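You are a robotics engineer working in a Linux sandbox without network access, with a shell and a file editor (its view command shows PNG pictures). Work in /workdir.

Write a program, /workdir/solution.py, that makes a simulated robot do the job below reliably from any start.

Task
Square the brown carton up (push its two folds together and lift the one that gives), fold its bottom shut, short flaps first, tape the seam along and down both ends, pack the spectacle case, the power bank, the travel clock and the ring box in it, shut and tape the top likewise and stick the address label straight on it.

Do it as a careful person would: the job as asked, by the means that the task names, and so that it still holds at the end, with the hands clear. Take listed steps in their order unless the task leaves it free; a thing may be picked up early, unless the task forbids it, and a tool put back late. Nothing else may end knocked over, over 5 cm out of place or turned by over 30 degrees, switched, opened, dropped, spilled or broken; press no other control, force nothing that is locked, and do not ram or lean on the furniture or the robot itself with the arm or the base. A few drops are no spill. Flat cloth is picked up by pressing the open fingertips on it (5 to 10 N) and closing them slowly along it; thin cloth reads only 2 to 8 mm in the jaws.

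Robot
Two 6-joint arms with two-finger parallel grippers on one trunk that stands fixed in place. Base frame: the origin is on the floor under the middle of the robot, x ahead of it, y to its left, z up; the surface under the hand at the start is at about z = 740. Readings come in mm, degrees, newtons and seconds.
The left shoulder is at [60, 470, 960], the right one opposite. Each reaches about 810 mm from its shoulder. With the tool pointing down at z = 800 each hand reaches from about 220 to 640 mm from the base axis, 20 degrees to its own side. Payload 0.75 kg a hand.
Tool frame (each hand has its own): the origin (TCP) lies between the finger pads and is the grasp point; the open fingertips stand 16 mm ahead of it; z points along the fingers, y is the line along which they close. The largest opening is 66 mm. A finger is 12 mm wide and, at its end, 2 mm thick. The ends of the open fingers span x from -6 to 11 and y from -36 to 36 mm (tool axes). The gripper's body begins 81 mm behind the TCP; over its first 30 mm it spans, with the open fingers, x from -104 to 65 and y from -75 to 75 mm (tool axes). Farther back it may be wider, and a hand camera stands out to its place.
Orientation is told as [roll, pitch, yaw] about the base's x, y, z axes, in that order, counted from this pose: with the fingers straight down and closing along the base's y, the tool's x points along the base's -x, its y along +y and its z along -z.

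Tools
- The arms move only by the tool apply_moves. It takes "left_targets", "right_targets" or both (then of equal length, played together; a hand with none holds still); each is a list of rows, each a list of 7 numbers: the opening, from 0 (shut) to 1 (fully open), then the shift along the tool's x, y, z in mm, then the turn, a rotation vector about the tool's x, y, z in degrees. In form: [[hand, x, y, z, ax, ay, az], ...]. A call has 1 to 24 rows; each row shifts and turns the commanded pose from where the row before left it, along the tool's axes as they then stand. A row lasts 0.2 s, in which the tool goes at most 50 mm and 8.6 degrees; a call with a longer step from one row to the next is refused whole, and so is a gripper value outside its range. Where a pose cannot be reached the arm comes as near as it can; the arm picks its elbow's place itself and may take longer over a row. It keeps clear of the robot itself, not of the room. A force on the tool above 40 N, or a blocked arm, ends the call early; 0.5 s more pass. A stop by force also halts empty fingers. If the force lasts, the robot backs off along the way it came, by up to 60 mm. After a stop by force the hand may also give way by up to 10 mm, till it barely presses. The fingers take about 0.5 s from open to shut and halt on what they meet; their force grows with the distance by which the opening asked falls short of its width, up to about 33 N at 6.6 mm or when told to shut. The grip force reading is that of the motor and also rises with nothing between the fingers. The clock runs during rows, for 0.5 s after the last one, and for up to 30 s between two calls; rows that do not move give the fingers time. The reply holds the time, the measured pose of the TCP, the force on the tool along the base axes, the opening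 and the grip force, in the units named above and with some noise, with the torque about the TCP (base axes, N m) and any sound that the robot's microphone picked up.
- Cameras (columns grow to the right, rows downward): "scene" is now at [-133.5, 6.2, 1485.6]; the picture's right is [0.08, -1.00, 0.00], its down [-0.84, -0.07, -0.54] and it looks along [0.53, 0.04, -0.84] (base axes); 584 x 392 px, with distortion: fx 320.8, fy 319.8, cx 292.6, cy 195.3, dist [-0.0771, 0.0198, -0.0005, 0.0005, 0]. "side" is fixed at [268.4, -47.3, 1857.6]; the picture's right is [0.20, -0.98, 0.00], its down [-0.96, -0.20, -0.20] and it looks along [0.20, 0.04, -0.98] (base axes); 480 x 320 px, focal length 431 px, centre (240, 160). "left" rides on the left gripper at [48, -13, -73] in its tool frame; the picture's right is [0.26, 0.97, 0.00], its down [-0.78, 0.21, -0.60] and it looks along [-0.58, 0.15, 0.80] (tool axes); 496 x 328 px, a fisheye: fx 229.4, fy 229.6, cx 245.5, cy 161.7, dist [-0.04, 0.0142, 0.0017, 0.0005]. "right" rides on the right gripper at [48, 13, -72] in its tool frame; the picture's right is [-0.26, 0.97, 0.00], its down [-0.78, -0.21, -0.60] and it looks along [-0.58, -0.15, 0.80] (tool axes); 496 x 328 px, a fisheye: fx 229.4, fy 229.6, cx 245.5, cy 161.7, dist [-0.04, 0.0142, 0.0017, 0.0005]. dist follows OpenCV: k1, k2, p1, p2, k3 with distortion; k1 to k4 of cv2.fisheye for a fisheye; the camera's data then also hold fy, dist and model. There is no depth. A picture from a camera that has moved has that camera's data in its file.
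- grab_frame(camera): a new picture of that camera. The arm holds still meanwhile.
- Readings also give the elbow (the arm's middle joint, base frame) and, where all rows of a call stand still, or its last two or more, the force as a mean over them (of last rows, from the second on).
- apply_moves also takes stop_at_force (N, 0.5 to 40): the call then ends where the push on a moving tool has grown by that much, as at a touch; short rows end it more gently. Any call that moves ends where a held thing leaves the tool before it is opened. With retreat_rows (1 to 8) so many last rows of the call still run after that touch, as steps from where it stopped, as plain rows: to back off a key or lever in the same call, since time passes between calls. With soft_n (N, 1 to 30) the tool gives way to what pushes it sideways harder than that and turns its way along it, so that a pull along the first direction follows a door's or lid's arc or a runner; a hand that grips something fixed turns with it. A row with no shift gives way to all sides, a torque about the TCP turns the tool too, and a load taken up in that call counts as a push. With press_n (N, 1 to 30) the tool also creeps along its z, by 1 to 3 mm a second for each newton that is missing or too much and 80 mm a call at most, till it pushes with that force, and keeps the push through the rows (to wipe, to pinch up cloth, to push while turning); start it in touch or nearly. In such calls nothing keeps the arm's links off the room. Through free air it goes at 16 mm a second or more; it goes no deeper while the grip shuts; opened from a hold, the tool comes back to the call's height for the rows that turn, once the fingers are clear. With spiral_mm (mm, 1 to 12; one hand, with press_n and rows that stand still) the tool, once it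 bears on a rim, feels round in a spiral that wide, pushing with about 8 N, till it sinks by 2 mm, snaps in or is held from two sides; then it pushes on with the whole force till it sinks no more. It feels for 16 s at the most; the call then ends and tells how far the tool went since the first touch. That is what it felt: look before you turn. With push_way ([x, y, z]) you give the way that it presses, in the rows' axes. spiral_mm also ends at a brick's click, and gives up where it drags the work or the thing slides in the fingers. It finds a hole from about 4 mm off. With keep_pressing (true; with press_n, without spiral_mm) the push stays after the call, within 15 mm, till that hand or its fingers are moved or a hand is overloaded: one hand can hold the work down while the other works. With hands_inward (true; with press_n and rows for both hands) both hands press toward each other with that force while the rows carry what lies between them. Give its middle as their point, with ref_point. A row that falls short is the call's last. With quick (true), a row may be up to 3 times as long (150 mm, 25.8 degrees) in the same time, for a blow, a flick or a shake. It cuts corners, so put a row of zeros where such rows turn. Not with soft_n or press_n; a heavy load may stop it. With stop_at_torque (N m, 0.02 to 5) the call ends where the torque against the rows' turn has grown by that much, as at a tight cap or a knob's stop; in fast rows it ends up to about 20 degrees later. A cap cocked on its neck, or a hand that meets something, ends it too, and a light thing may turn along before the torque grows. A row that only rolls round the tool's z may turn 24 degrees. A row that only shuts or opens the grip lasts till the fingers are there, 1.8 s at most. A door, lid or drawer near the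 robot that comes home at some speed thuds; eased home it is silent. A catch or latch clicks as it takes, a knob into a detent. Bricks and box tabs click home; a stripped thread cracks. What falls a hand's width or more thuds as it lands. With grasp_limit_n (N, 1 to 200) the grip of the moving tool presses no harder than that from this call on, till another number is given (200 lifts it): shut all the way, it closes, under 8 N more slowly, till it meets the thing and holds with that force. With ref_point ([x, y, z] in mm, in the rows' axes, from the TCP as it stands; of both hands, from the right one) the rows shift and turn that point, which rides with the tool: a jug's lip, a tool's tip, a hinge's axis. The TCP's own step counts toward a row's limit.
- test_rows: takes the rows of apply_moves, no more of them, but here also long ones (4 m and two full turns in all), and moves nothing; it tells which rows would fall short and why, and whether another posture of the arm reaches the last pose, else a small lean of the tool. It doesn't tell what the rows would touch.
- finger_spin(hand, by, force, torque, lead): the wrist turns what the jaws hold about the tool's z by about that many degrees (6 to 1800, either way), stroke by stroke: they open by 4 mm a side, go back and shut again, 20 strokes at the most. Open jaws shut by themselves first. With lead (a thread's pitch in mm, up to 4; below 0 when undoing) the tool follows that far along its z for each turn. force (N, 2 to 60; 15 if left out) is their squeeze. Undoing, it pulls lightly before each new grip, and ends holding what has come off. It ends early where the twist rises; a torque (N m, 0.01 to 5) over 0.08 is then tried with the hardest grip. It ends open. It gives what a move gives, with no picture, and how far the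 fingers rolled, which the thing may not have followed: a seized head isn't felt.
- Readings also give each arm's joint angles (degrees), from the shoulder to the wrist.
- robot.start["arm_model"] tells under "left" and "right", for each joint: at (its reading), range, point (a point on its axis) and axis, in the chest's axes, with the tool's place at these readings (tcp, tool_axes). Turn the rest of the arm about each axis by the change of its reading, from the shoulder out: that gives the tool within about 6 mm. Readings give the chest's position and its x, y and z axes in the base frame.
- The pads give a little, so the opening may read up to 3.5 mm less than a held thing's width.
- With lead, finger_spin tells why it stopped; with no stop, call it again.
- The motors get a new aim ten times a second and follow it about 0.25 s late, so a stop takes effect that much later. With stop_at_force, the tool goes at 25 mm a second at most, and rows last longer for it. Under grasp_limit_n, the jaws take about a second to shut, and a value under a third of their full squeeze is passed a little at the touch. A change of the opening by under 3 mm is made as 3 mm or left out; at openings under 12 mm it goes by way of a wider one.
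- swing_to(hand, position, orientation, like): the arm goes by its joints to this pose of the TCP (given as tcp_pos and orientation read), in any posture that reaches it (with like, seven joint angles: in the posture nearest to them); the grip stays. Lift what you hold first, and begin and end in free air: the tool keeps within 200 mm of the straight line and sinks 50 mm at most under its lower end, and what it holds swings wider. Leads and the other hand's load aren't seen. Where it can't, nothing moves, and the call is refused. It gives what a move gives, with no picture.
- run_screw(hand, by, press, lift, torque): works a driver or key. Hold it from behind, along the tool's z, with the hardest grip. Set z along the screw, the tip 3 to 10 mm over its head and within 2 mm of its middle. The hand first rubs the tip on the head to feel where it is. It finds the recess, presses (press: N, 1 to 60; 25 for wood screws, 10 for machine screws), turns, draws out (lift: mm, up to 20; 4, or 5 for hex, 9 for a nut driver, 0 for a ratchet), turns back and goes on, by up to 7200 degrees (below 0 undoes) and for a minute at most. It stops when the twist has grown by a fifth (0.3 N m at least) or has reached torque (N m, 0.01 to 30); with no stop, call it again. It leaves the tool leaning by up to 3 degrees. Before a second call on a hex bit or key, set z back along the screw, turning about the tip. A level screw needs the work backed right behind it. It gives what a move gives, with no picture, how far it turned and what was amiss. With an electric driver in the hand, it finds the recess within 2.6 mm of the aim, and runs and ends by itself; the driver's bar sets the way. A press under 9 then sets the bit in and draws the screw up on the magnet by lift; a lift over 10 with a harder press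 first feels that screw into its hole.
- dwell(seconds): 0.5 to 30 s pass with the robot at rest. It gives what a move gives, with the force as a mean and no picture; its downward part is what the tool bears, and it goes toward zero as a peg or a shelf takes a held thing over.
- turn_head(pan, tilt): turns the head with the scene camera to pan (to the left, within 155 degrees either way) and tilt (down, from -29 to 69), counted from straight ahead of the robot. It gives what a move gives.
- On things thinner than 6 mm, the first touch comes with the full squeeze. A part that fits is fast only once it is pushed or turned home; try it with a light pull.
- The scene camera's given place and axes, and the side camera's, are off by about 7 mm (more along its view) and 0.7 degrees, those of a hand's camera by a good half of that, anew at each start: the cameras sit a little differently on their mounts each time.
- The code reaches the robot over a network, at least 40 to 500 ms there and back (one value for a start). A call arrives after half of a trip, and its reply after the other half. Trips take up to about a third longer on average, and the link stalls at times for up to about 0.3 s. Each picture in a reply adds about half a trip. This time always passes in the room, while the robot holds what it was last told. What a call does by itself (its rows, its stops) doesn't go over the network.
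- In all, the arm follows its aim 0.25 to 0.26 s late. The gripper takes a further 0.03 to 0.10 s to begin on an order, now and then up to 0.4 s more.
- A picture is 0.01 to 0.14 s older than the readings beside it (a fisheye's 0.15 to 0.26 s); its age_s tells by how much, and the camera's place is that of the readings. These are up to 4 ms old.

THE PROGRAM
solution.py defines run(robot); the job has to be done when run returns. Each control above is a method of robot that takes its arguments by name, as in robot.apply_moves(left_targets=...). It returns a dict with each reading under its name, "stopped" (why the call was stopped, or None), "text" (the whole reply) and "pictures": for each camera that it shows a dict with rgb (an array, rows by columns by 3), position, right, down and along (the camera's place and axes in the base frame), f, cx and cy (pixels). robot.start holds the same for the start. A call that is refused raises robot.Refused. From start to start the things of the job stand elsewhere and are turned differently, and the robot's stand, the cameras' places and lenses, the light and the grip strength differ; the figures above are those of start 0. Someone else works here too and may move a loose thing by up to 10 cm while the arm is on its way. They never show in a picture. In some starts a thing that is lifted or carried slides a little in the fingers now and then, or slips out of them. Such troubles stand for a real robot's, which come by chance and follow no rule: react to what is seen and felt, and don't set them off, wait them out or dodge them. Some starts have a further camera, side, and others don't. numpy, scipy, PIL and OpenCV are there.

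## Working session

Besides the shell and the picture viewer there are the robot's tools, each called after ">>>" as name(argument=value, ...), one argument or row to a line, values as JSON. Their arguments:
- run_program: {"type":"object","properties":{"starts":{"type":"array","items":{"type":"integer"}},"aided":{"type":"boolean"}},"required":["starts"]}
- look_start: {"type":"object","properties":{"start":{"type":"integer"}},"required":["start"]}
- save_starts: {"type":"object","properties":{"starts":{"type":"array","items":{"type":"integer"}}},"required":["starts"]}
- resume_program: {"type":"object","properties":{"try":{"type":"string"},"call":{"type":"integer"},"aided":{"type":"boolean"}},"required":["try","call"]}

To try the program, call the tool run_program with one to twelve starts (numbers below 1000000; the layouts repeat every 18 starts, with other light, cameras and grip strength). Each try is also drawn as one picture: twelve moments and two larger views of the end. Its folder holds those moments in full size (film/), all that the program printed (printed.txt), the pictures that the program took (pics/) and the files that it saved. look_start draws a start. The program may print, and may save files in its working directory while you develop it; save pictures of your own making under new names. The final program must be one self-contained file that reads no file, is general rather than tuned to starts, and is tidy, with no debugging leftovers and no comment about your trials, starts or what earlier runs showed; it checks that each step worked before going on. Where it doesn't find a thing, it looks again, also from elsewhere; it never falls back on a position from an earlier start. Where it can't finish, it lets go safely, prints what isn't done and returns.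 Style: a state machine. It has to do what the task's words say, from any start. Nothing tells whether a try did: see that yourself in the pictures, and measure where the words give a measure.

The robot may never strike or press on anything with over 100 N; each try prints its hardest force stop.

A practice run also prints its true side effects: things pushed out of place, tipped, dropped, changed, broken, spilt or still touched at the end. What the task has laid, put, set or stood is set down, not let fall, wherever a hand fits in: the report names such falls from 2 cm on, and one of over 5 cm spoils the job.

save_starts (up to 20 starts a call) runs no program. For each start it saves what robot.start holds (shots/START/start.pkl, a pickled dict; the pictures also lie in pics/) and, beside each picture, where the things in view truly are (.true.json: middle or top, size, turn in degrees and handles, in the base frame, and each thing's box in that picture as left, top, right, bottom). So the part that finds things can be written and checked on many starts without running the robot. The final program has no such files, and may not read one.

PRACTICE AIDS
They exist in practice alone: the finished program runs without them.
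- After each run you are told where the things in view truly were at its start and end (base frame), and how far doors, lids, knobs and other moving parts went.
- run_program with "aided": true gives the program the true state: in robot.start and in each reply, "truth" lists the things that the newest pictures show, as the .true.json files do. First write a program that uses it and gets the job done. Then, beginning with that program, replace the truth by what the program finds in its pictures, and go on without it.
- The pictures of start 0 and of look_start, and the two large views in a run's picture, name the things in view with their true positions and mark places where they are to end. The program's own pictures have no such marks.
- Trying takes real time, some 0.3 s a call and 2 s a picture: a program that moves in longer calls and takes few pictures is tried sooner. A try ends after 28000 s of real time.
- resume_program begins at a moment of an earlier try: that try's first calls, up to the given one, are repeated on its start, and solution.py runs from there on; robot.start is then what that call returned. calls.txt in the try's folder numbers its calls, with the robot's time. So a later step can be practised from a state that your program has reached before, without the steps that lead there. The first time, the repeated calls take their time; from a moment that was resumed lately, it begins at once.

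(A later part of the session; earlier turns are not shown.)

```bash
cd /workdir; cat src/kin.py src/cam.py src/see.py
```

```text
import collections
import math
import re
import cv2
import numpy as np
from scipy.optimize import least_squares
from scipy.spatial.transform import Rotation

X, Y, Z = np.eye(3)
DOWN = np.diag([-1.0, 1.0, -1.0])
SIDE = {"left": 1.0, "right": -1.0}


def vec(*v):
    return np.array(v, float)


def unit(v):
    return np.asarray(v, float) / max(np.linalg.norm(v), 1e-12)


def rot(axis, degrees):
    return cv2.Rodrigues(unit(axis) * math.radians(degrees))[0]


def rotvec(R):
    return np.degrees(Rotation.from_matrix(R).as_rotvec())


def from_rotvec(v):
    return cv2.Rodrigues(np.radians(np.asarray(v, float)))[0]


def pose(p, R=None):
    T = np.eye(4)
    T[:3, 3] = p
    if R is not None:
        T[:3, :3] = R
    return T


def inv(T):
    return pose(-T[:3, :3].T @ T[:3, 3], T[:3, :3].T)


def apply(T, p):
    return np.asarray(p, float) @ T[:3, :3].T + T[:3, 3]


def from_rpy(rpy):
    return rot(Z, rpy[2]) @ rot(Y, rpy[1]) @ rot(X, rpy[0]) @ DOWN


def to_rpy(R):
    return Rotation.from_matrix(R @ DOWN.T).as_euler("xyz", degrees=True)


def aim(z, y):
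    """Tool axes with the fingers along z, closing as nearly along y as can be."""
    z = unit(z)
    y = unit(np.asarray(y, float) - z * np.dot(y, z))
    return np.column_stack([np.cross(y, z), y, z])


def blend(A, B, s):
    R = A[:3, :3] @ from_rotvec(s * rotvec(A[:3, :3].T @ B[:3, :3]))
    return pose(A[:3, 3] + s * (B[:3, 3] - A[:3, 3]), R)


def distance(A, B):
    """Millimetres between two poses, a degree counting as four."""
    return max(np.linalg.norm(A[:3, 3] - B[:3, 3]), 4 * np.linalg.norm(rotvec(A[:3, :3].T @ B[:3, :3])))


def sincos(degrees):
    return math.sin(math.radians(degrees)), math.cos(math.radians(degrees))


def shifted(T, by):
    return pose(T[:3, 3] + by, T[:3, :3])


def wrap(a, period=360.0):
    return (a + period / 2) % period - period / 2


UPPER, FORE, HAND = vec(59.55, 0, 300.0), 300.0, 199.8
LOW = vec(-175, -104, 2, -175, -105, -175)
HIGH = vec(175, 70, 178, 175, 126, 175)
FLANGE = np.column_stack([-Z, Y, X])


class Kinematics:
    """One arm; joints are waist, shoulder, elbow, forearm roll, wrist pitch, wrist roll."""

    def __init__(self, name, error=(0, 0, 0, 0, 0)):
        self.shoulder = vec(60, 470 * SIDE[name], 960) + error[:3]
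        self.tilt = from_rotvec((*error[3:], 0))
        s = -SIDE[name]
        self.sign = vec(s, 1, 1, s, 1, s)

    def chain(self, q):
        a = np.asarray(q) * self.sign
        R1 = self.tilt @ rot(Z, a[0])
        R2 = R1 @ rot(Y, a[1])
        R3 = R2 @ rot(Y, a[2] - 90)
        R4 = R3 @ rot(X, a[3])
        R5 = R4 @ rot(Y, a[4])
        R6 = R5 @ rot(X, a[5])
        elbow = self.shoulder + R2 @ UPPER
        wrist = elbow + FORE * R3[:, 0]
        points = [self.shoulder, self.shoulder, elbow, wrist, wrist, wrist]
        axes = np.array([R1[:, 2], R1[:, 1], R1[:, 1], R3[:, 0], R4[:, 1], R5[:, 0]]) * self.sign[:, None]
        return pose(wrist + HAND * R6[:, 0], R6 @ FLANGE), points, axes

    def fk(self, q):
        return self.chain(q)[0]

    def jacobian(self, q):
        T, points, axes = self.chain(q)
        return np.vstack([np.cross(axes, T[:3, 3] - np.array(points)).T, axes.T])

    def effort(self, q, loads):
        """The joint torques that bear the arm itself and these forces, given with their places on the tool."""
        T, points, axes = self.chain(q)
        acting = [(apply(T, (-5, 0, -110)), 8.3 * Z, 6), ((points[2] + points[3]) / 2, 8.8 * Z, 3),
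                  ((points[1] + points[2]) / 2, 7.8 * Z, 2)] + [(apply(T, p), force, 6) for p, force in loads]
        return sum((np.cross(p - np.array(points), force) * axes).sum(1) * (np.arange(6) < joints)
                   for p, force, joints in acting) / 1000

    def ik(self, T, near):
        """The elbow-up joints nearest to near, and by how many mm the wrist is out of reach."""
        w = (T[:3, 3] - HAND * T[:3, 2] - self.shoulder) @ self.tilt
        a0 = math.degrees(math.atan2(w[1], w[0]))
        r, L = math.hypot(w[0], w[1]), np.linalg.norm(UPPER)
        d = math.hypot(r, w[2])
        short = max(0.0, d - (L + FORE - 3))
        d -= short
        lift = math.atan2(w[2], r) + math.acos(np.clip((L * L + d * d - FORE ** 2) / (2 * L * d), -1, 1))
        inner = math.acos(np.clip((L * L + FORE ** 2 - d * d) / (2 * L * FORE), -1, 1))
        lean = math.degrees(math.atan2(UPPER[0], UPPER[2]))
        a1 = 90 - math.degrees(lift) - lean
        a2 = 180 - math.degrees(inner) + lean
        M = (self.tilt @ rot(Z, a0) @ rot(Y, a1 + a2 - 90)).T @ T[:3, :3] @ FLANGE.T
        a4 = math.degrees(math.acos(np.clip(M[0, 0], -1, 1)))
        a3 = math.degrees(math.atan2(M[1, 0], -M[2, 0]))
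        a5 = math.degrees(math.atan2(M[0, 1], M[0, 2]))
        options = [vec(a0, a1, a2, a3, a4, a5), vec(a0, a1, a2, a3 + 180, -a4, a5 + 180)]
        options = [near + wrap(o * self.sign - near) for o in options]
        return min(options, key=lambda o: np.abs(o - near).sum()), short

    def lifted(self, q, up, back):
        """These joints with the wrist raised and drawn toward the shoulder."""
        T, joints, _ = self.chain(q)
        out = unit((joints[3] - self.shoulder) * vec(1, 1, 0))
        raised = self.ik(shifted(T, up * Z - back * out), q)[0]
        return np.r_[raised[:2], max(raised[2], 30), q[3:]]

    def room(self, q, T):
        """How far, in degrees or mm, these joints are from a limit, full stretch or a straight wrist."""
        reach = np.linalg.norm(UPPER) + FORE - np.linalg.norm(T[:3, 3] - HAND * T[:3, 2] - self.shoulder)
        return min(reach, abs(q[4]), *(q - LOW), *(HIGH - q))

    def follow(self, q, path):
        """The least room on the way through these poses, starting from the joints q."""
        least = self.room(q, path[0])
        for A, B in zip(path, path[1:]):
            for T in (blend(A, B, s) for s in np.linspace(0, 1, 2 + int(distance(A, B) / 30))[1:]):
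                q = self.ik(T, q)[0]
                least = min(least, self.room(q, T))
        return least

    def plan(self, path, near=None):
        """The joints to begin a path with, the wrist bent whichever way suits it, and their least room."""
        q = wrap(self.ik(path[0], vec(0, 0, 90, 0, 90, 0))[0])
        options = [(o, self.follow(o, path)) for o in (q, wrap(vec(*q[:3], q[3] + 180, -q[4], q[5] + 180)))]
        near = q if near is None else near
        return max(options, key=lambda o: min(o[1], 12) + o[1] / 1000 - np.abs(o[0] - near).sum() / 100
                   - 3 * (o[0][4] * near[4] < 0))
class Picture:
    """A camera picture with its lens and its place in the base frame."""

    def __init__(self, data):
        self.rgb = np.asarray(data["rgb"])
        axes = np.column_stack([data["right"], data["down"], data["along"]])
        u, _, v = np.linalg.svd(axes)
        self.T = pose(data["position"], u @ v)
        self.focal = vec(data["f"], data.get("fy", data["f"]))
        self.centre = vec(data["cx"], data["cy"])
        self.dist = np.asarray(data.get("dist", np.zeros(5)), float)
        self.fisheye = data.get("model") == "fisheye"
        self.size = vec(self.rgb.shape[1], self.rgb.shape[0])
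        self.clear = np.zeros(self.rgb.shape[:2], np.float32)
        self.clear[2:-2, 2:-2] = 1
        if self.fisheye:
            v, u = np.indices(self.clear.shape)
            self.clear[np.hypot(u - self.centre[0], v - self.centre[1]) > 0.485 * self.size[0]] = 0

    def shows(self, pixels):
        u, v = np.round(np.clip(pixels, 0, self.size - 1)).astype(int).T
        return self.clear[v, u] > 0

    def project(self, points, T=None):
        c = apply(inv(self.T if T is None else T), np.atleast_2d(points))
        k = self.dist
        if self.fisheye:
            r = np.maximum(np.hypot(c[..., 0], c[..., 1]), 1e-9)
            t = np.minimum(np.arctan2(r, c[..., 2]), 1.8)
            t2 = t * t
            xy = c[..., :2] * (t * (1 + t2 * (k[0] + t2 * (k[1] + t2 * (k[2] + t2 * k[3])))) / r)[..., None]
        else:
            x, y = np.moveaxis(np.clip(c[..., :2] / np.maximum(c[..., 2:], 1e-3), -3, 3), -1, 0)
            r2 = x * x + y * y
            g = 1 + r2 * (k[0] + r2 * (k[1] + r2 * k[4]))
            xy = np.stack([x * g + 2 * k[2] * x * y + k[3] * (r2 + 2 * x * x),
                           y * g + k[2] * (r2 + 2 * y * y) + 2 * k[3] * x * y], -1)
        return xy * self.focal + self.centre

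    def rays(self, pixels):
        xy = ((np.atleast_2d(pixels) - self.centre) / self.focal).astype(float)
        if self.fisheye:
            d = np.maximum(np.linalg.norm(xy, axis=1), 1e-9)
            t, k = d.copy(), self.dist
            for _ in range(8):
                t2 = t * t
                t = d / (1 + t2 * (k[0] + t2 * (k[1] + t2 * (k[2] + t2 * k[3]))))
            c = np.column_stack([xy * (np.sin(t) / d)[:, None], np.cos(t)])
        else:
            xy = cv2.undistortPoints(xy[:, None], np.eye(3), self.dist)[:, 0]
            c = np.column_stack([xy, np.ones(len(xy))])
            c /= np.linalg.norm(c, axis=1)[:, None]
        return c @ self.T[:3, :3].T

    def on_level(self, pixels, z):
        d = self.rays(pixels)
        return self.T[:3, 3] + d * ((z - self.T[2, 3]) / np.minimum(d[:, 2], -1e-3))[:, None]
CORNERS = np.array([(x, y, z) for x in (-1, 1) for y in (-1, 1) for z in (-1, 1)], float)
EDGES = [(k, np.insert(vec(a, b), k, 0)) for k in range(3) for a in (-1, 1) for b in (-1, 1)]


def carton_plates(shear=90.0, bottom=(0, 0, 0, 0), top=(0, 0, 0, 0)):
    """The carton as boxes: x along the seam, z toward its top; flaps go front, left, back, right."""
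    sn, cs = sincos(shear)
    slant = vec(-cs, sn, 0) * 85
    folds = [-120 * X - slant, 120 * X - slant, 120 * X + slant, -120 * X + slant]
    plates = []
    for i in range(4):
        a, b = folds[i], folds[(i + 1) % 4]
        along, length, height = unit(b - a), np.linalg.norm(b - a) / 2, 47.0 if i % 2 else 50.5
        wall = pose((a + b) / 2 + 2 * np.cross(along, Z), np.column_stack([along, np.cross(Z, along), Z]))
        plates.append((wall, vec(length, 2, height)))
        for end, angle in ((-1, bottom[i]), (1, top[i])):
            hinge = wall @ pose(end * height * Z, rot(X, -end * angle))
            plates.append((hinge @ pose(end * 43 * Z), vec(length - FLAP_INSET[i % 2], 2, 42.5)))
    return plates


FLAP_INSET = (1.0, 4.0)


def placed(T, boxes):
    return [(T @ F, half) for F, half in boxes]


def depth(boxes, eye, rays):
    """How far each ray goes to the nearest of the boxes."""
    F = np.array([b[0] for b in boxes])
    half = np.array([b[1] for b in boxes])[:, None]
    origin = np.einsum("bi,bij->bj", eye - F[:, :3, 3], F[:, :3, :3])[:, None]
    d = rays @ F[:, :3, :3]
    d = 1 / np.where(np.abs(d) < 1e-9, 1e-9, d)
    near = (-origin * d - half * np.abs(d)).max(2)
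    far = (-origin * d + half * np.abs(d)).min(2)
    return np.where((near <= far) & (far > 0), near, np.inf).min(0)


def outline(picture, boxes, spacing=7.0):
    """Points of the boxes' outline: each one's box, place in that box, pixel and outward normal."""
    eye = picture.T[:3, 3]
    owner, local, world, ahead, middle = [], [], [], [], []
    for i, (F, half) in enumerate(boxes):
        view = apply(inv(F), eye)
        for k, corner in EDGES:
            if np.delete(corner * view > half, k).sum() != 1:
                continue
            count = int(2 * half[k] * picture.focal[0] / np.linalg.norm(view - corner * half) / spacing)
            p = corner * half + np.outer((np.arange(count) + 0.5) * 2 / max(count, 1) - 1, np.eye(3)[k] * half)
            owner += [i] * count
            local.append(p)
            world.append(apply(F, p))
            ahead.append(world[-1] + F[:3, k])
            middle.append(apply(F, p * np.eye(3)[k]))
    local, world, ahead, middle = map(np.vstack, (local, world, ahead, middle))
    if not len(local):
        return np.zeros(0, int), local, local[:, :2], local[:, :2]
    pixel = picture.project(world)
    normal = (picture.project(ahead) - pixel)[:, ::-1] * (1, -1)
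    normal /= np.maximum(np.linalg.norm(normal, axis=1), 1e-9)[:, None]
    inward = picture.project(world + 0.05 * (middle - world)) - pixel
    normal *= -np.sign((normal * inward).sum(1))[:, None]
    keep = picture.shows(pixel) & (world[:, 2] > 738)
    for out in (0.15, 2.5):
        keep &= np.isinf(depth(boxes, eye, picture.rays(pixel + out * normal)))
    return np.array(owner)[keep], local[keep], pixel[keep], normal[keep]


def sample(image, pixels):
    pixels = pixels.astype(np.float32)
    return cv2.remap(image, pixels[..., 0], pixels[..., 1], cv2.INTER_LINEAR, borderMode=cv2.BORDER_REPLICATE)


def find_edges(picture, likeness, pixel, normal, reach):
    """Along each normal, where the thing's colour ends, and how clearly."""
    steps = np.arange(-reach - 5, reach + 5.01, 0.5)
    line = pixel[:, None] + steps[:, None] * normal[:, None]
    beside = (normal[:, ::-1] * (1, -1))[:, None]
    like, colour = (sum(sample(image, line + s * beside) for s in (-2, -1, 0, 1, 2)) / 5
                    for image in (likeness, picture.rgb.astype(np.float32)))
    kernel = np.r_[np.linspace(0.5, 1, 8), 0, -np.linspace(1, 0.5, 8)]
    step = cv2.filter2D(like, -1, kernel[None] / kernel[:8].sum()) * (np.abs(steps) <= reach)
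    step *= cv2.erode(sample(picture.clear, line), np.ones((1, 11))) > 0.5
    best = (step * (1 - 0.3 * (steps / (reach + 1)) ** 2)).argmax(1).clip(10, len(steps) - 11)
    rows = np.arange(len(pixel))[:, None]
    near = colour[rows, best[:, None] + np.arange(-6, 7)]
    contrast = near[:, :2].mean(1) - near[:, -2:].mean(1)
    share = ((near - near[:, -2:].mean(1)[:, None]) @ contrast[..., None])[..., 0]
    share = np.clip(share / np.maximum((contrast ** 2).sum(1), 1)[:, None], -0.1, 1.1)
    return steps[best] + (share.sum(1) - 6.5) * 0.5, step[rows[:, 0], best]


def tint(picture):
    """Redness, yellowness and lightness as logarithms, on which the light has little bearing."""
    c = np.log(cv2.GaussianBlur(picture.rgb.astype(np.float32), (0, 0), 0.7) + 6)
    return np.dstack([c[..., 0] - c[..., 1], c[..., 1] - c[..., 2], c.mean(2)])


def ramp(value, low, high):
    return np.clip((value - low) / (high - low), 0, 1).astype(np.float32)


def prism(frame, radius, half, pairs=8):
    """A cylinder about the frame's z as boxes."""
    side = radius * math.tan(math.pi / 2 / pairs)
    return [(frame @ pose((0, 0, 0), rot(Z, 180 * k / pairs)), vec(radius, side, half)) for k in range(pairs)]


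def finger_points(width, side):
    y = width / 2
    return vec(*[(x, side * (y + out), z) for z, xs, outs in (
        (17, (-6, 9), (0, 3)), (-50, (-28, 28), (0, 30)), (-68, (-28, 28), (0, 34))) for x in xs for out in outs])


def hide(picture, points, margin=3):
    """Marks the hull of these points as showing nothing of use."""
    points = np.vstack([points, (points[:, None] + points[None]).reshape(-1, 3) / 2])
    points = points[apply(inv(picture.T), points)[:, 2] > 5]
    if len(points) > 2:
        hull = cv2.convexHull(np.round(picture.project(points)).clip(-3000, 3000).astype(np.int32))
        cv2.fillConvexPoly(picture.clear, hull, 0)
        cv2.polylines(picture.clear, [hull], True, 0, 2 * margin + 1)


def nudge(x):
    return pose(x[:3], from_rotvec(x[3:6]))


class Fit:
    """Fits a model's outline to pictures; model(x) gives its boxes and the cameras' poses, or None for those."""

    def __init__(self, model, views, start, spread, reaches=(12, 6, 3, 3), extra=lambda x: []):
        self.model, self.views, self.extra = model, views, extra
        self.x, spread = vec(*start), vec(*spread)
        prior = self.x.copy()
        for reach in reaches:
            self.measure(reach)
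            base = self.misses(self.x)
            J = np.column_stack([(self.misses(self.x + 0.02 * d) - base) / 0.02 for d in np.diag(spread)])
            step = np.zeros(len(spread))
            for scale in np.geomspace(reach / 2, max(0.5, reach / 8), 6):
                weight = 2 / (1 + ((base + J @ step) / scale) ** 2) / max(1.0, scale) ** 2
                H = J.T @ (J * weight[:, None]) + np.eye(len(spread))
                step = np.linalg.solve(H, (prior - self.x) / spread - J.T @ (weight * base))
            self.x += step * spread
        self.doubt = spread * np.sqrt(np.diag(np.linalg.inv(H)))
        self.errors = self.misses(self.x)
        self.agreed = int((np.abs(self.errors) < 1.2).sum())
        self.share = self.agreed / max(self.expected, 1)

    def measure(self, reach):
        boxes, cameras = self.model(self.x)
        self.marks, self.expected = [], 0
        for i, (picture, likeness) in enumerate(self.views):
            picture.T = picture.T if cameras is None else cameras[i]
            owner, local, pixel, normal = outline(picture, boxes, 7.0 if picture.fisheye else 4.0)
            offset, step = find_edges(picture, likeness, pixel, normal, reach) if len(owner) else (owner, owner)
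            keep = step > 0.35
            self.expected += (step != 0).sum()
            self.marks.append((owner[keep], local[keep], (pixel + offset[:, None] * normal)[keep], normal[keep]))

    def misses(self, x):
        boxes, cameras = self.model(x)
        frames = np.array([F for F, _ in boxes])
        misses = [self.extra(x)]
        for i, (owner, local, pixel, normal) in enumerate(self.marks):
            points = np.einsum("nij,nj->ni", frames[owner, :3, :3], local) + frames[owner, :3, 3]
            seen = self.views[i][0].project(points, None if cameras is None else cameras[i])
            misses.append(((seen - pixel) * normal).sum(1))
        return np.concatenate(misses)


def search(view, boxes, centre, reach, turn, step=8.0):
    """The shift in x and y and the turn about centre that lay the boxes' outline best on a picture."""
    picture, likeness = view
    owner, local, pixel, normal = outline(picture, boxes, 6.0)
    if not len(owner):
        return np.zeros(3)
    eye, frames = picture.T[:3, 3], np.array([F for F, _ in boxes])
    world = np.einsum("nij,nj->ni", frames[owner, :3, :3], local) + frames[owner, :3, 3]
    far = np.linalg.norm(world - eye, axis=1)[:, None]
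    margin = step * picture.focal[0] / far
    sides = np.array([eye + far * picture.rays(pixel + s * margin * normal) for s in (-1, 1)]) - centre
    line = np.arange(-(reach // step), reach // step + 1) * step
    shifts = np.array([(x, y, 0) for x in line for y in line if math.hypot(x, y) <= reach])
    best = []
    for angle in np.linspace(-turn, turn, 1 + 2 * int(turn / 5)):
        pixels = picture.project(centre + (sides @ rot(Z, angle).T)[:, None] + shifts[:, None])
        step_up = sample(likeness, pixels[0]) - sample(likeness, pixels[1])
        shown = sample(picture.clear, pixels[0]) * sample(picture.clear, pixels[1])
        score = (step_up * shown).mean(1) - np.linalg.norm(shifts, axis=1) / 2000 - abs(angle) / 1000
        best.append((score.max(), *shifts[score.argmax(), :2], angle))
    return vec(*max(best)[1:])
```

```bash
cd /workdir; cat src/arm.py
```

```text
GIVE = vec(0.38, 0.187, 0.105, 0.6, 0.55, 2.0)
PLAY = vec(0.15, 0.55, 0.24, 0.09, 0.16, 0.17)
RUB = vec(0.08, 0.068, 0.037, 0.1, 0.1, 0.2)
OPENING = 66.0
TICK = 0.2
PARK = vec(5, -8, 92)
REST = vec(-10, -20, 80, 0, 90, 0)
HAND_POINTS = np.array([(x, y * side, z) for side in (-1, 1) for x, y, z in (
    (0, 35, 16), (-28, 55, -50), (26, 55, -50), (-25, 75, -81), (25, 75, -81), (-25, 75, -105), (25, 75, -105),
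    (65, 25, -73), (65, 25, -95), (-104, 25, -95), (-104, 25, -145), (-28, 28, -200), (28, 28, -200))], float)


def gap(points, frame, half):
    """How far points lie outside a box; negative inside it."""
    beyond = np.abs((points - frame[:3, 3]) @ frame[:3, :3]) - half
    return np.linalg.norm(np.maximum(beyond, 0), axis=1) + np.minimum(beyond.max(1), 0)


class Failed(Exception):
    """A step did not work out."""


class Arm:
    """One arm in true coordinates: its commands allow for the joints' offsets, sag and friction."""

    def __init__(self, name, reply):
        self.name = name
        self.kin = self.nominal = Kinematics(name)
        self.offset, self.mount = np.zeros(6), np.eye(4)
        self.read(reply)
        self.grip = round(self.width / OPENING, 2)
        self.push = np.zeros(3)
        self.carry()
        self.anchor()

    def read(self, reply):
        n = self.name
        self.sensed = pose(reply[n + "_tcp_pos"], from_rpy(reply[n + "_orientation"]))
        self.angles = np.delete(reply[n + "_joint angles"], 2)
        self.q = self.angles + self.offset
        self.T = self.kin.fk(self.q) @ inv(self.nominal.fk(self.angles)) @ self.sensed
        self.width = reply[n + "_width"]
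        self.force = vec(*reply.get(n + "_mean force", reply[n + "_contact_force"]))

    def carry(self, weight=0.0, middle=(0, 0, 0), held=(), contact=(0, 0, 16)):
        """Notes what the hand holds: its weight and middle, its parts' corners and where it touches the work."""
        self.weight, self.middle, self.held, self.contact = weight, vec(*middle), list(held), vec(*contact)

    def anchor(self, command=None):
        """Starts anew from a known command, or from the likely one where a stop has changed it."""
        self.sure = command is not None
        sag = GIVE * self.kin.effort(self.q, [(self.middle, self.weight * Z)])
        self.command = command.copy() if self.sure else self.nominal.fk(self.angles + sag)
        self.goal, self.q_goal, self.still = self.T.copy(), self.q.copy(), 0
        self.load, self.trim, self.lead = np.zeros(3), np.zeros(6), np.zeros(6)
        self.bent = self.nominal.ik(self.command, self.angles)[0] + self.offset

    def adjust(self, errors):
        """Takes over the errors of the six joints, of the camera's mount and of the arm's base."""
        change = errors[:6] - self.offset
        self.offset, self.mount, self.kin = errors[:6], nudge(errors[6:12]), Kinematics(self.name, errors[12:17])
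        self.q, self.q_goal, self.bent = self.q + change, self.q_goal + change, self.bent + change
        self.T, self.goal = self.kin.fk(self.q), self.kin.fk(self.q_goal)

    def lag(self):
        return self.goal[:3, 3] - self.T[:3, 3]

    def row(self, goal, grip):
        if goal.ndim == 1:
            q, short, goal = goal, 0, self.kin.fk(goal)
        else:
            q, short = self.kin.ik(goal, self.q_goal)
        if (short > 1 or (q < LOW).any() or (q > HIGH).any()) and not self.__dict__.get('warned'): print('LIMIT', self.name, q, round(short))
        self.warned = short > 1 or (q < LOW).any() or (q > HIGH).any()
        change = self.push - self.load
        self.load = self.load + change * min(1.0, 5.0 / max(np.linalg.norm(change), 1e-9))
        torque = self.kin.effort(q, [(self.middle, self.weight * Z), (self.contact, self.load)])
        bent, band = q + GIVE * torque + self.trim, PLAY + RUB * np.abs(torque)
        self.still = self.still + 1 if np.abs(bent - self.bent).max() < 1e-3 else 0
        self.lead = np.clip(self.lead + 6 * (bent - self.bent) / band, -1, 1) * (self.still < 2)
        self.goal, self.q_goal, self.bent, self.grip = goal, q, bent, grip
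        step = inv(self.command) @ self.nominal.fk(bent + self.lead * band - self.offset)
        shift, turn = step[:3, 3], rotvec(step[:3, :3])
        scale = min(1.0, 49.5 / max(np.linalg.norm(shift), 1e-9), 8.5 / max(np.linalg.norm(turn), 1e-9))
        self.command = self.command @ pose(shift * scale, from_rotvec(turn * scale))
        return [float(v) for v in (grip, *(shift * scale), *(turn * scale))]

    def correct(self):
        self.trim += np.clip(0.7 * (self.q_goal - self.kin.ik(self.T, self.q)[0]), -1, 1)


class Body:
    """Both arms and the cameras."""

    def __init__(self, robot):
        self.robot = robot
        self.arms = {name: Arm(name, robot.start) for name in SIDE}
        self.left, self.right = self.arms["left"], self.arms["right"]
        self.head, self.card = np.eye(4), {}
        self.obstacles = {"deck": (pose((0, 0, 733)), vec(180, 700, 100)),
                          "leaflet": (pose((815, 0, 840)), vec(100, 200, 200)),
                          "goods": (pose((500, 420, 675)), vec(250, 250, 100)),
                          "tools": (pose((550, -500, 715)), vec(250, 230, 100))}

    def update(self, reply):
        for arm in self.arms.values():
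            arm.read(reply)
        return reply

    def wait(self, seconds):
        self.update(self.robot.dwell(seconds=seconds))

    def look(self, camera):
        """A new picture, with the camera's corrected place and the arms blanked out."""
        if camera in self.arms:
            self.wait(0.5)
        picture = Picture(self.robot.grab_frame(camera=camera)["pictures"][camera])
        picture.camera, picture.given = camera, picture.T
        if camera in self.arms:
            arm = self.arms[camera]
            picture.angles = arm.angles
            picture.given = inv(arm.nominal.fk(arm.angles)) @ picture.T
            picture.T = arm.kin.fk(arm.q) @ picture.given @ arm.mount
        else:
            picture.T = picture.T @ self.head
        for arm in self.arms.values():
            T, joints, _ = arm.kin.chain(arm.q)
            for side in (-1, 1):
                hide(picture, apply(T, finger_points(arm.width, side)), 7 if arm.name == camera else 3)
            for part in arm.held:
                hide(picture, apply(T, part))
            if arm.name != camera:
                hide(picture, apply(T, HAND_POINTS[HAND_POINTS[:, 2] < -60]))
                for a, b in (joints[1:3], joints[2:4]):
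                    for p in np.linspace(a, b, 5):
                        hide(picture, p + 42 * CORNERS)
        return picture

    def play(self, steps, knocks=1, **options):
        """Runs lists of (pose, grip) for one arm or both; False where a stop that was asked for ended them."""
        count = max(len(s) for s in steps.values())
        steps = {name: s + s[-1:] * (count - len(s)) for name, s in steps.items()}
        for first in range(0, count, 24):
            rows = {name + "_targets": [self.arms[name].row(*step) for step in s[first:first + 24]]
                    for name, s in steps.items()}
            reply = self.update(self.robot.apply_moves(**rows, **options))
            if not reply["stopped"]:
                continue
            print("stopped:", reply["stopped"][:110])
            row = re.search(r"row (\d+)", reply["stopped"])
            done = min(first + (int(row.group(1)) if row else 1), count) - 1
            rest = {name: steps[name][done:] if name in steps else [(arm.goal, arm.grip)]
                    for name, arm in self.arms.items()}
            for arm in self.arms.values():
                arm.anchor()
            if "stop_at_force" in options:
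                return False
            return self.resume(rest, knocks)
        return True

    def resume(self, steps, knocks):
        """Goes on gently after a knock that has left the hands close to their way."""
        for name, rest in steps.items():
            arm, (goal, grip) = self.arms[name], rest[0]
            goal = arm.kin.fk(goal) if goal.ndim == 1 else goal
            if not knocks or distance(arm.T, goal) > 30:
                self.left.push = self.right.push = np.zeros(3)
                raise Failed("an arm was stopped")
            steps[name] = [(blend(arm.T, goal, s), grip) for s in np.linspace(0, 1, 12)] + rest + rest[-1:] * 2
        return self.play(steps, knocks - 1)

    def opening(self, name, grip):
        grip = grip.get(name) if isinstance(grip, dict) else grip
        return self.arms[name].grip if grip is None else grip

    def move(self, speed=120.0, turn=30.0, rest=2, grip=None, settle=0, **paths):
        """Moves the named arms together through their poses."""
        options = {k: paths.pop(k) for k in list(paths) if k not in SIDE}
        paths = {n: [self.arms[n].goal] + (list(p) if isinstance(p, list) else [p]) for n, p in paths.items()}
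        legs = max(len(p) for p in paths.values())
        paths = {n: p + p[-1:] * (legs - len(p)) for n, p in paths.items()}
        times = [0.0]
        for i in range(1, legs):
            times.append(times[-1] + max(1e-3, *(max(
                np.linalg.norm(p[i][:3, 3] - p[i - 1][:3, 3]) / speed,
                np.linalg.norm(rotvec(p[i - 1][:3, :3].T @ p[i][:3, :3])) / turn) for p in paths.values())))
        count = int(math.ceil(times[-1] / TICK))
        where = np.interp(np.arange(1, count + 1) / count * times[-1], times, np.arange(legs))
        steps = {}
        for n, p in paths.items():
            g = self.opening(n, grip)
            poses = [blend(p[min(int(w), legs - 2)], p[min(int(w), legs - 2) + 1], w - min(int(w), legs - 2))
                     for w in where]
            steps[n] = [(T, g) for T in poses + poses[-1:] * rest]
        done = self.play(steps, **options)
        if done and settle:
            self.settle(*paths, within=settle)
        return done

    def travel(self, rate=50.0, grip=None, settle=0, **paths):
        """Takes the named arms to where their paths begin, in postures that suit the whole paths."""
        ends = {}
        for n, path in paths.items():
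            arm, path = self.arms[n], path if isinstance(path, list) else [path]
            ends[n], room = (path[0], 90) if path[0].ndim == 1 else arm.kin.plan(path, arm.q_goal)
            if room < 4: print('ROOM', n, room, ends[n])
            arm.trim[:] = 0
        flips = [n for n, q in ends.items() if q[4] * self.arms[n].q_goal[4] < 0]
        self.steer({n: np.r_[PARK, self.arms[n].q_goal[3:]] for n in flips}, rate, grip)
        for n in flips:
            self.swing(n, np.r_[PARK, ends[n][3:]])
        self.steer(ends, rate, grip)
        if settle:
            self.settle(*paths, within=settle)

    def steer(self, ends, rate, grip):
        routes = [self.route(self.arms[n], q) for n, q in ends.items()]
        for leg in zip(*routes):
            self.joints(dict(zip(ends, leg)), rate, grip)

    def route(self, arm, end):
        """The shortest of some joint paths by two waypoints that keeps off the obstacles."""
        start, checked = arm.q_goal, {}
        tips = [(arm.kin.fk(q), self.clearance(arm, q)) for q in (start, end)]

        def waypoints(q):
            lifted = [arm.kin.lifted(q, up, back) for up in (50, 110, 200) for back in (0, 90)]
            return [q] + lifted + [np.r_[PARK, q[3:]]]

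        def spare(a, b):
            key = a.tobytes() + b.tobytes()
            if key not in checked:
                stages = np.linspace(a, b, 2 + int(np.abs((a - b) * vec(3, 3, 2, 1, 1, 1)).max() / 8))
                checked[key] = min(self.clearance(arm, q) + 6 - min(
                    38, *(free + 0.25 * distance(T, arm.kin.fk(q)) for T, free in tips)) for q in stages)
            return checked[key]

        ways = [(a, b, end) for a in waypoints(start) for b in waypoints(end)]
        ways.sort(key=lambda w: sum(np.abs((a - b) * vec(2, 2, 1.6, 1, 1, 1)).max() + 10 * (a != b).any()
                                    for a, b in zip((start,) + w, w)))
        for way in ways:
            if all(spare(a, b) >= 0 for a, b in ((start, way[0]), way[1:], way[:2])):
                return way
        way = max(ways, key=lambda w: min(spare(a, b) for a, b in zip((start,) + w, w)))
        print('TIGHT', arm.name, [round(spare(a, b)) for a, b in zip((start,) + way, way)])
        return way

    def rate(self, name, path, ignore=("carton",)):
        """The least room that an arm has on a path, from its joints' limits and from obstacles."""
        arm = self.arms[name]
        q, room = arm.kin.plan(path)
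        for T in path if room > 0 else ():
            q = arm.kin.ik(T, q)[0]
            room = min(room, self.clearance(arm, q, ignore) + 5)
        return room

    def clearance(self, arm, q, ignore=()):
        """The least distance from an arm with these joints to the things it has to keep off."""
        T, joints, _ = arm.kin.chain(q)
        forearm = np.linspace(joints[3], joints[2], 6) - 30 * Z
        points = np.vstack([apply(T, np.vstack([HAND_POINTS, *arm.held])), forearm])
        gaps = [gap(points, *box).min() for key, box in self.obstacles.items() if key not in ignore]
        return min(gaps + [points[:, 2].min() - 740])

    def joints(self, ends, rate=50.0, grip=None):
        sweep = max(np.abs((q - self.arms[n].q_goal) * vec(2, 2, 1.6, 1, 1, 1)).max() for n, q in ends.items())
        turn = max(np.abs(q - self.arms[n].q_goal).sum() for n, q in ends.items())
        if sweep < 1:
            return
        shares = np.linspace(0, 1, int(math.ceil(max(sweep * 1.3, turn * 0.9) / rate / TICK)) + 2)[1:]
        steps = {}
        for n, q in ends.items():
            arm = self.arms[n]
            stages = [arm.q_goal + s * (q - arm.q_goal) for s in shares]
            steps[n] = [(s, self.opening(n, grip)) for s in stages + stages[-1:] * 2]
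        self.play(steps)
        for n, q in ends.items():
            if np.abs(self.arms[n].q - q).max() > 6:
                print('POSTURE', n, self.arms[n].q, q)
                self.swing(n, q)

    def swing(self, name, q):
        arm = self.arms[name]
        aimed = q + GIVE * arm.kin.effort(q, [(arm.middle, arm.weight * Z)]) - arm.offset
        T = arm.nominal.fk(aimed)
        reply = self.update(self.robot.swing_to(hand=name, position=T[:3, 3].tolist(),
                                                orientation=to_rpy(T[:3, :3]).tolist(),
                                                like=np.insert(aimed, 2, 0).tolist()))
        if reply["stopped"] or np.abs(arm.q - q).max() > 6:
            for each in self.arms.values():
                each.anchor()
            raise Failed("the %s arm did not reach its posture" % name)
        arm.anchor(T)
        arm.goal, arm.q_goal = arm.kin.fk(q), q.copy()

    def withdraw(self, *names):
        """Takes arms out of the way and out of the scene camera's view."""
        names = names or SIDE
        self.travel(**{name: REST for name in names})
        for name in names:
            if not self.arms[name].sure:
                self.swing(name, REST)

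    def settle(self, *names, within=1.5):
        for _ in range(4):
            off = [self.arms[n] for n in names if np.linalg.norm(self.arms[n].lag()) > within]
            if not off:
                return
            for arm in off:
                arm.correct()
            self.play({arm.name: [(arm.goal, arm.grip)] * 3 for arm in off})

    def bear(self, most, **ways):
        """Pushes the harder along these ways, up to a force, the more the hands fall short of their poses."""
        for _ in range(4):
            short = {n: self.arms[n].lag() @ way for n, way in ways.items()}
            if max(short.values()) < 2:
                return
            for n, way in ways.items():
                self.arms[n].push = self.arms[n].push + way * np.clip(0.7 * short[n], 0, most - self.arms[n].push @ way)
            self.move(rest=3, **{n: self.arms[n].goal for n in ways})

    def jaws(self, name, grip, rows=3, **options):
        self.play({name: [(self.arms[name].goal, grip)] * rows}, **options)
        return self.arms[name].width
```

```bash
cd /workdir; cat src/cal.py src/carton.py src/square.py
```

```text
TABLE = 740.0
LOOKOUTS = [(93, 16, 114, -84, 60, -117), (84, 46, 67, -54, 105, -15), (78, 43, 54, -21, 88, 78),
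            (31, 20, 108, 85, 26, 136), (29, 39, 73, 57, 80, 89), (18, 41, 67, 44, 104, -38)]
FINGER_CORNER = vec(8.5, 34, 16)
PLAN = np.stack(np.meshgrid(np.arange(150, 900, 3.0), np.arange(-650, 650, 3.0), indexing="ij"), -1)


def from_above(picture, image, z):
    """An image of that picture laid out on the grid PLAN at this height."""
    pixels = picture.project(np.dstack([PLAN, np.full(PLAN.shape[:2], z)]))
    return sample(image, pixels), sample(picture.clear, pixels) > 0.99


def patches(mask):
    """The connected patches of a mask on PLAN, the largest first, each as its points."""
    count, labels = cv2.connectedComponents(cv2.morphologyEx(mask.astype(np.uint8), cv2.MORPH_OPEN, np.ones((3, 3))))
    return sorted((PLAN[labels == i] for i in range(1, count)), key=len, reverse=True)


def rectangle(points):
    """The middle, length, width and heading of the least rectangle round some points."""
    middle, (a, b), angle = cv2.minAreaRect(points.astype(np.float32))
    return vec(*middle), max(a, b), min(a, b), angle + 90 * (b > a)


def locate(view, boxes, z, yaws, allowed=True):
    """Where, at this height, the boxes' footprint stands out best in a view: x, y, yaw and the contrast."""
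    likeness, shown = from_above(*view, z)
    reach = int(max(np.linalg.norm(F[:2, 3]) + np.linalg.norm(half[:2]) for F, half in boxes) / 3) + 9
    grid = np.stack(np.meshgrid(*[np.arange(-reach, reach + 1) * 3.0] * 2, [0], indexing="ij"), -1)[:, :, 0]
    best = []
    for yaw in yaws:
        out = np.min([gap((grid @ rot(Z, yaw)).reshape(-1, 3), *box) for box in boxes], 0).reshape(grid.shape[:2])
        inside, round_it = out < 0, (out > 9) & (out < 22)
        kernel = inside / inside.sum() - round_it / round_it.sum()
        score = cv2.filter2D(likeness * shown, -1, kernel, borderType=cv2.BORDER_CONSTANT) * allowed
        best.append((score.max(), *PLAN.reshape(-1, 2)[score.argmax()], yaw))
    return np.roll(max(best), -1)


def lying(x, y, heading, shear):
    """The frame of the carton as it lies on its front wall; heading is the way its top points."""
    return pose((x, y, TABLE + 4 + 85 * sincos(shear)[0]), rot(Z, heading) @ np.column_stack([Y, Z, X]))


def against_card(body, picture):
    """A picture's redness, yellowness and lightness, counted from those of the card."""
    return np.moveaxis(tint(picture) - body.card[picture.camera], 2, 0)


def card_view(body, picture):
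    return picture, ramp(against_card(body, picture)[1], -0.18, -0.07)


def card_level(picture, frame):
    """The flat carton's tint at some points of this picture."""
    pixels = picture.project(apply(frame, [(x, 6, z) for x in range(-150, 151, 30) for z in range(-90, 91, 30)]))
    return sample(tint(picture), pixels[None])[0][picture.shows(pixels)]


def find_flat(body):
    """Where the flat carton lies, as x, y and heading, and the picture that shows it."""
    picture = body.look("scene")
    yellow, shown = from_above(picture, tint(picture)[..., 1], TABLE + 8)
    wood = np.median(yellow[shown & (np.abs(PLAN - (500, 0)) < (220, 500)).all(2)])
    for points in patches(shown & (yellow > wood + 0.1) & (yellow < wood + 0.4))[:3]:
        middle, length, width, angle = rectangle(points)
        if abs(length - 410) < 50 and abs(width - 272) < 50:
            start = vec(*middle, wrap(angle - 90, 180))
            body.card["scene"] = np.median(card_level(picture, lying(*start, 2)), 0)
            fit = Fit(lambda x: (placed(lying(*x, 2), carton_plates(2)), None), [card_view(body, picture)],
                      start, (20, 20, 5))
            if fit.share > 0.6:
                return fit.x, picture
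    raise Failed("the flat carton is not in sight")


def fingertip(pictures, side):
    """The pixel of a fingertip's corner, which stays dark in all pictures of its hand's camera."""
    first, corner = pictures[0], FINGER_CORNER * (1, side, 1)
    expected, beyond = first.project([corner, corner + (2, 0, 4)], first.given)
    grid = expected + np.stack(np.meshgrid(*[np.arange(-25, 25, 0.25)] * 2), -1)
    patch = sample(np.max([p.rgb[..., 0] for p in pictures], axis=0).astype(np.float32), grid)
    dark = grid[patch <= np.percentile(patch, (3, 60)) @ (0.7, 0.3) + 0.5]
    ahead = dark @ unit(beyond - expected)
    return dark[ahead > ahead.max() - 0.5].mean(0)


def calibrate(body):
    """Finds the arms' and the cameras' errors from views of the flat carton and of the fingertips."""
    start, scene = find_flat(body)
    pictures = {name: [] for name in SIDE}
    for name, own in pictures.items():
        for q in LOOKOUTS:
            body.travel(**{name: vec(*q)})
            own.append(body.look(name))
        body.withdraw(name)
        body.card[name] = np.percentile(np.concatenate([card_level(p, lying(*start, 2)) for p in own]), 55, 0)
    if np.abs(find_flat(body)[0] - start).max() > 2:
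        raise Failed("the carton was moved meanwhile")
    plates, first = carton_plates(2), {"left": 9, "right": 26}
    tips = {name: [fingertip(own, side) for side in (-1, 1)] for name, own in pictures.items()}

    def model(x):
        cameras = [scene.given @ nudge(x[3:9])]
        for name, own in pictures.items():
            errors = x[first[name]:]
            kin = Kinematics(name, errors[12:17])
            cameras += [kin.fk(p.angles + errors[:6]) @ p.given @ nudge(errors[6:12]) for p in own]
        return placed(shifted(lying(*x[:3], 2), 0.7 * Z), plates), cameras

    def tip_misses(x):
        return np.tile([own[0].project(FINGER_CORNER * [(1, -1, 1), (1, 1, 1)],
                                       own[0].given @ nudge(x[first[name] + 6:])) - tips[name]
                        for name, own in pictures.items()], 15).ravel()

    arm_spread = [0.7, 0.4, 0.4, 2, 2, 2.5, 4, 4, 5, 0.3, 0.3, 0.3, 1, 1, 1, 0.15, 0.15]
    fit = Fit(model, [card_view(body, p) for p in [scene] + pictures["left"] + pictures["right"]],
              np.r_[start, np.zeros(40)], [20, 20, 3, 7, 7, 10, 0.7, 0.7, 0.7] + 2 * arm_spread,
              (32, 32, 20, 12, 6, 3, 3), tip_misses)
    print('cal', round(fit.share, 2), np.median(np.abs(fit.errors)).round(2))
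    if fit.share < 0.6:
        raise Failed("the views of the carton do not agree")
    body.head = nudge(fit.x[3:9])
    for name, arm in body.arms.items():
        arm.adjust(fit.x[first[name]:])
    return fit.x[:3]
LYING, INVERTED, UPRIGHT = "lying", "inverted", "upright"


class Carton:
    """The carton as last seen: place, yaw, the angle of its folds and those of the four upper flaps."""

    def __init__(self, stance, x, y, yaw, shear=90.0, *flaps):
        self.stance, self.x = stance, vec(x, y, yaw, shear, *(flaps or (0, 0, 0, 0)))
        self.yaw, self.shear, self.flaps = yaw, shear, self.x[4:]
        if stance == LYING:
            self.frame = lying(x, y, yaw, shear)
        else:
            self.frame = pose((x, y, TABLE + (136.0 if stance == INVERTED else 52.5)), rot(Z, yaw))
        self.middle = self.frame[:3, 3]
        self.rim = self.frame @ pose(50.5 * Z)

    def boxes(self):
        return placed(self.frame, carton_plates(self.shear, [90 * (self.stance == UPRIGHT)] * 4, self.flaps))

    def with_flaps(self, long, short):
        return Carton(self.stance, *self.x[:4], long, short, long, short)

    def bounds(self):
        """One box round all of it."""
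        points = apply(inv(self.frame), np.vstack([apply(F, half * CORNERS) for F, half in self.boxes()]))
        low, high = points.min(0), points.max(0)
        return self.frame @ pose((low + high) / 2), (high - low) / 2


def see_carton(body, guess, shear=3.0, flaps=1.0, cameras=("scene",), reach=110):
    """The carton as the cameras show it near a guess; shear and flaps say how unsure those angles are."""
    views = [card_view(body, body.look(camera)) for camera in cameras]
    fits = []
    for change in (0,) if shear < 10 else (0, -0.8 * shear, 0.8 * shear):
        start = guess.x + np.r_[0, 0, 0, change, np.zeros(4)]
        start[3] = max(start[3], 2.0)
        start[:3] += search(views[0], Carton(guess.stance, *start).boxes(), guess.middle, reach, reach / 4)
        fits.append(Fit(lambda x: (Carton(guess.stance, *x).boxes(), None), views, start,
                        [15, 15, 5, shear] + [flaps] * 4, (8, 5, 3, 3)))
    fit = max(fits, key=lambda f: f.share)
    print('  see', *fit.x[:4 + 4 * (flaps > 1)].round().astype(int), '%.2f/%d' % (fit.share, fit.agreed))
    if fit.share < 0.5:
        raise Failed("the carton is not where it should be")
    carton = Carton(guess.stance, *fit.x)
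    body.obstacles["carton"] = carton.bounds()
    return carton


def hand(place, z, y, point=(0, 0, 16)):
    """The tool pose that has this point of the hand at a place."""
    R = aim(z, y)
    return pose(np.asarray(place, float) - R @ vec(*point), R)


def slope(azimuth, dip):
    return rot(Z, azimuth) @ rot(Y, dip) @ X
class Squaring:
    """The hands' poses for opening the lying carton, in a frame at the foot of its left fold."""

    STOP, PAD = (-6, 0, 16), (0, -33, 16)

    def __init__(self, body, carton, found, tries):
        fold, home = (apply(c.frame, (120 + 85 * sincos(c.shear)[1], 0, 0)) for c in (carton, found))
        self.frame, self.yaw = pose((*fold[:2], TABLE), rot(Z, carton.yaw)), carton.yaw
        self.body, self.first = body, max(carton.shear, 2.0)
        self.across, self.flat = self.frame[:3, 1], carton.shear < CRACKED
        self.height = (0.7, -0.8, 2.2, -2.3)[tries % 4]
        self.shift = 0.0 if self.flat else max(1.0, 130 + (fold - home) @ self.across)

    def slide(self, angle):
        return float(np.interp(angle, (max(45, self.first + 3), 92), (0, self.shift)))

    def left(self, angle, out=0.0, up=0.0):
        dip = np.interp(angle, (40, 60, 92), (78, 66, 42))
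        up += 14.5 * sincos(dip)[1] + min(9.0, self.slide(angle) / 2)
        way = -90 - 0.7 * min(self.yaw, 0)
        return self.frame @ hand((0, 4 + out - self.slide(angle), up), slope(way, dip), slope(way + 90, 0), self.STOP)

    def right(self, angle, out=0.0, up=0.0):
        sn, cs = sincos(angle)
        crease = vec(0, -240 - 170 * cs, 4 + 170 * sn)
        dip = 75 if self.flat else np.interp(angle, (91.9, 92, 135), (63, 72, 74))
        tip = crease + (self.height * Z if self.flat else vec(0, -4 * sn, -4 * cs) + 17 * slope(90, max(dip, angle)))
        return self.frame @ hand(tip + (0, -out - self.slide(angle), up), slope(90, dip), Y, self.PAD)

    def carton(self, angle, slide):
        middle = apply(self.frame, (0, -120 - 85 * sincos(angle)[1] - slide, 0))
        return Carton(LYING, *middle[:2], self.yaw, angle)

    def hover(self):
        body, first = self.body, self.first
        body.left.carry(contact=self.STOP)
        body.right.carry(contact=self.PAD)
        angles = (first, 74) if self.flat else (first, 92, 135)
        body.travel(grip={"left": 0, "right": 1}, left=[self.left(first, 0, 70)] + [self.left(a) for a in angles[:2]],
                    right=[self.right(first, 12, 60)] + [self.right(a) for a in angles])

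    def seize(self):
        body, first = self.body, self.first
        body.move(left=self.left(first, 0, 10), right=self.right(first, 12, 10), speed=60, settle=2.5)
        body.move(left=self.left(first), right=self.right(first, 12), speed=7)
        body.left.push = -8 * Z
        body.settle("right", within=1.0)
        body.move(left=self.left(first), right=self.right(first), speed=25)

    def span(self):
        return np.linalg.norm(apply(self.body.left.T, self.STOP) - apply(self.body.right.T, self.PAD))

    def squeeze(self, angle, force, rest=2):
        """Pushes the two folds together with this force while the right one goes to this angle."""
        left, right = self.body.left, self.body.right
        sn, cs = sincos(angle)
        right.push = force * self.frame[:3, :3] @ unit(vec(0, 240 + 170 * cs, -170 * sn))
        if self.slide(angle):
            left.push = -(right.push @ self.across + 1) * self.across
        else:
            left.push = -0.7 * (right.push @ self.across) * self.across - 8 * Z
        self.body.move(left=self.left(angle), right=self.right(angle), speed=40, rest=rest)


CRACKED = 11.0


def crack(body, way, rep):
    """Pushes the flat carton's folds together and lifts the right one until the creases keep it ajar."""
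    way.seize()
    way.squeeze(way.first, 8)
    way.squeeze(way.first, 19)
    span = way.span(); print('  z', apply(body.left.T, way.STOP)[2].round(1), apply(body.right.T, way.PAD)[2].round(1), span.round(1))
    way.squeeze(13, 20); print(round(span - way.span(), 1), end=' ')
    way.squeeze(24, 18); print(round(span - way.span(), 1))
    if span - way.span() > 4:
        for angle, force in ((34, 13), (45, 10), (60, 8), (74, 7)):
            way.squeeze(angle, force)
        body.wait(5)
        ease = (55, 4), (35, 2), (22, 0)
    else:
        ease = (13, 12), (way.first, 8), (way.first, 0)
    for angle, force in ease:
        way.squeeze(angle, force, 0)
    body.left.push = body.right.push = np.zeros(3)
    body.move(left=[way.left(angle, 3, 10), way.left(angle, 10, 70)], right=[way.right(angle, 20), way.right(angle, 20, 60)])
    return way.carton(angle, 0)


def bend(body, way, rep):
    """Raises the folds, shifts the carton off the things beside it and bends it on until it stays square."""
    left, right = body.left, body.right
    way.seize(); rep('at')
    for angle in np.linspace(way.first, 91, 7):
        way.squeeze(angle, np.interp(angle, (20, 70), (10, 6)), 2 * (angle < 45)); rep(angle)
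    right.push, left.push = 5 * way.across - 19 * Z, -3 * way.across
    body.move(left=left.goal, right=way.right(92), turn=15, rest=3); rep('press')
    left.push = np.zeros(3)
    body.move(left=[way.left(92, 20, 30), way.left(92, 50, 200)])
    body.obstacles["carton"] = way.carton(92, way.shift).bounds()
    body.withdraw("left"); rep('off')
    for angle in (100, 110, 120, 130, 136):
        right.push = np.interp(angle, (100, 130), (18, 7)) * (0.3 * way.across - Z)
        body.move(right=way.right(angle), speed=40, rest=2 * (angle > 135)); rep(angle)
    body.wait(15); rep('held')
    right.push = 2 * way.across - 5 * Z
    body.move(right=[way.right(angle) for angle in (120, 105)], speed=50, rest=0)
    right.push = np.zeros(3)
    body.move(right=[way.right(90, 0, 3), way.right(80, 10, 8), way.right(80, 20, 80)], speed=40); rep('free')
    return way.carton(83, way.shift)
```

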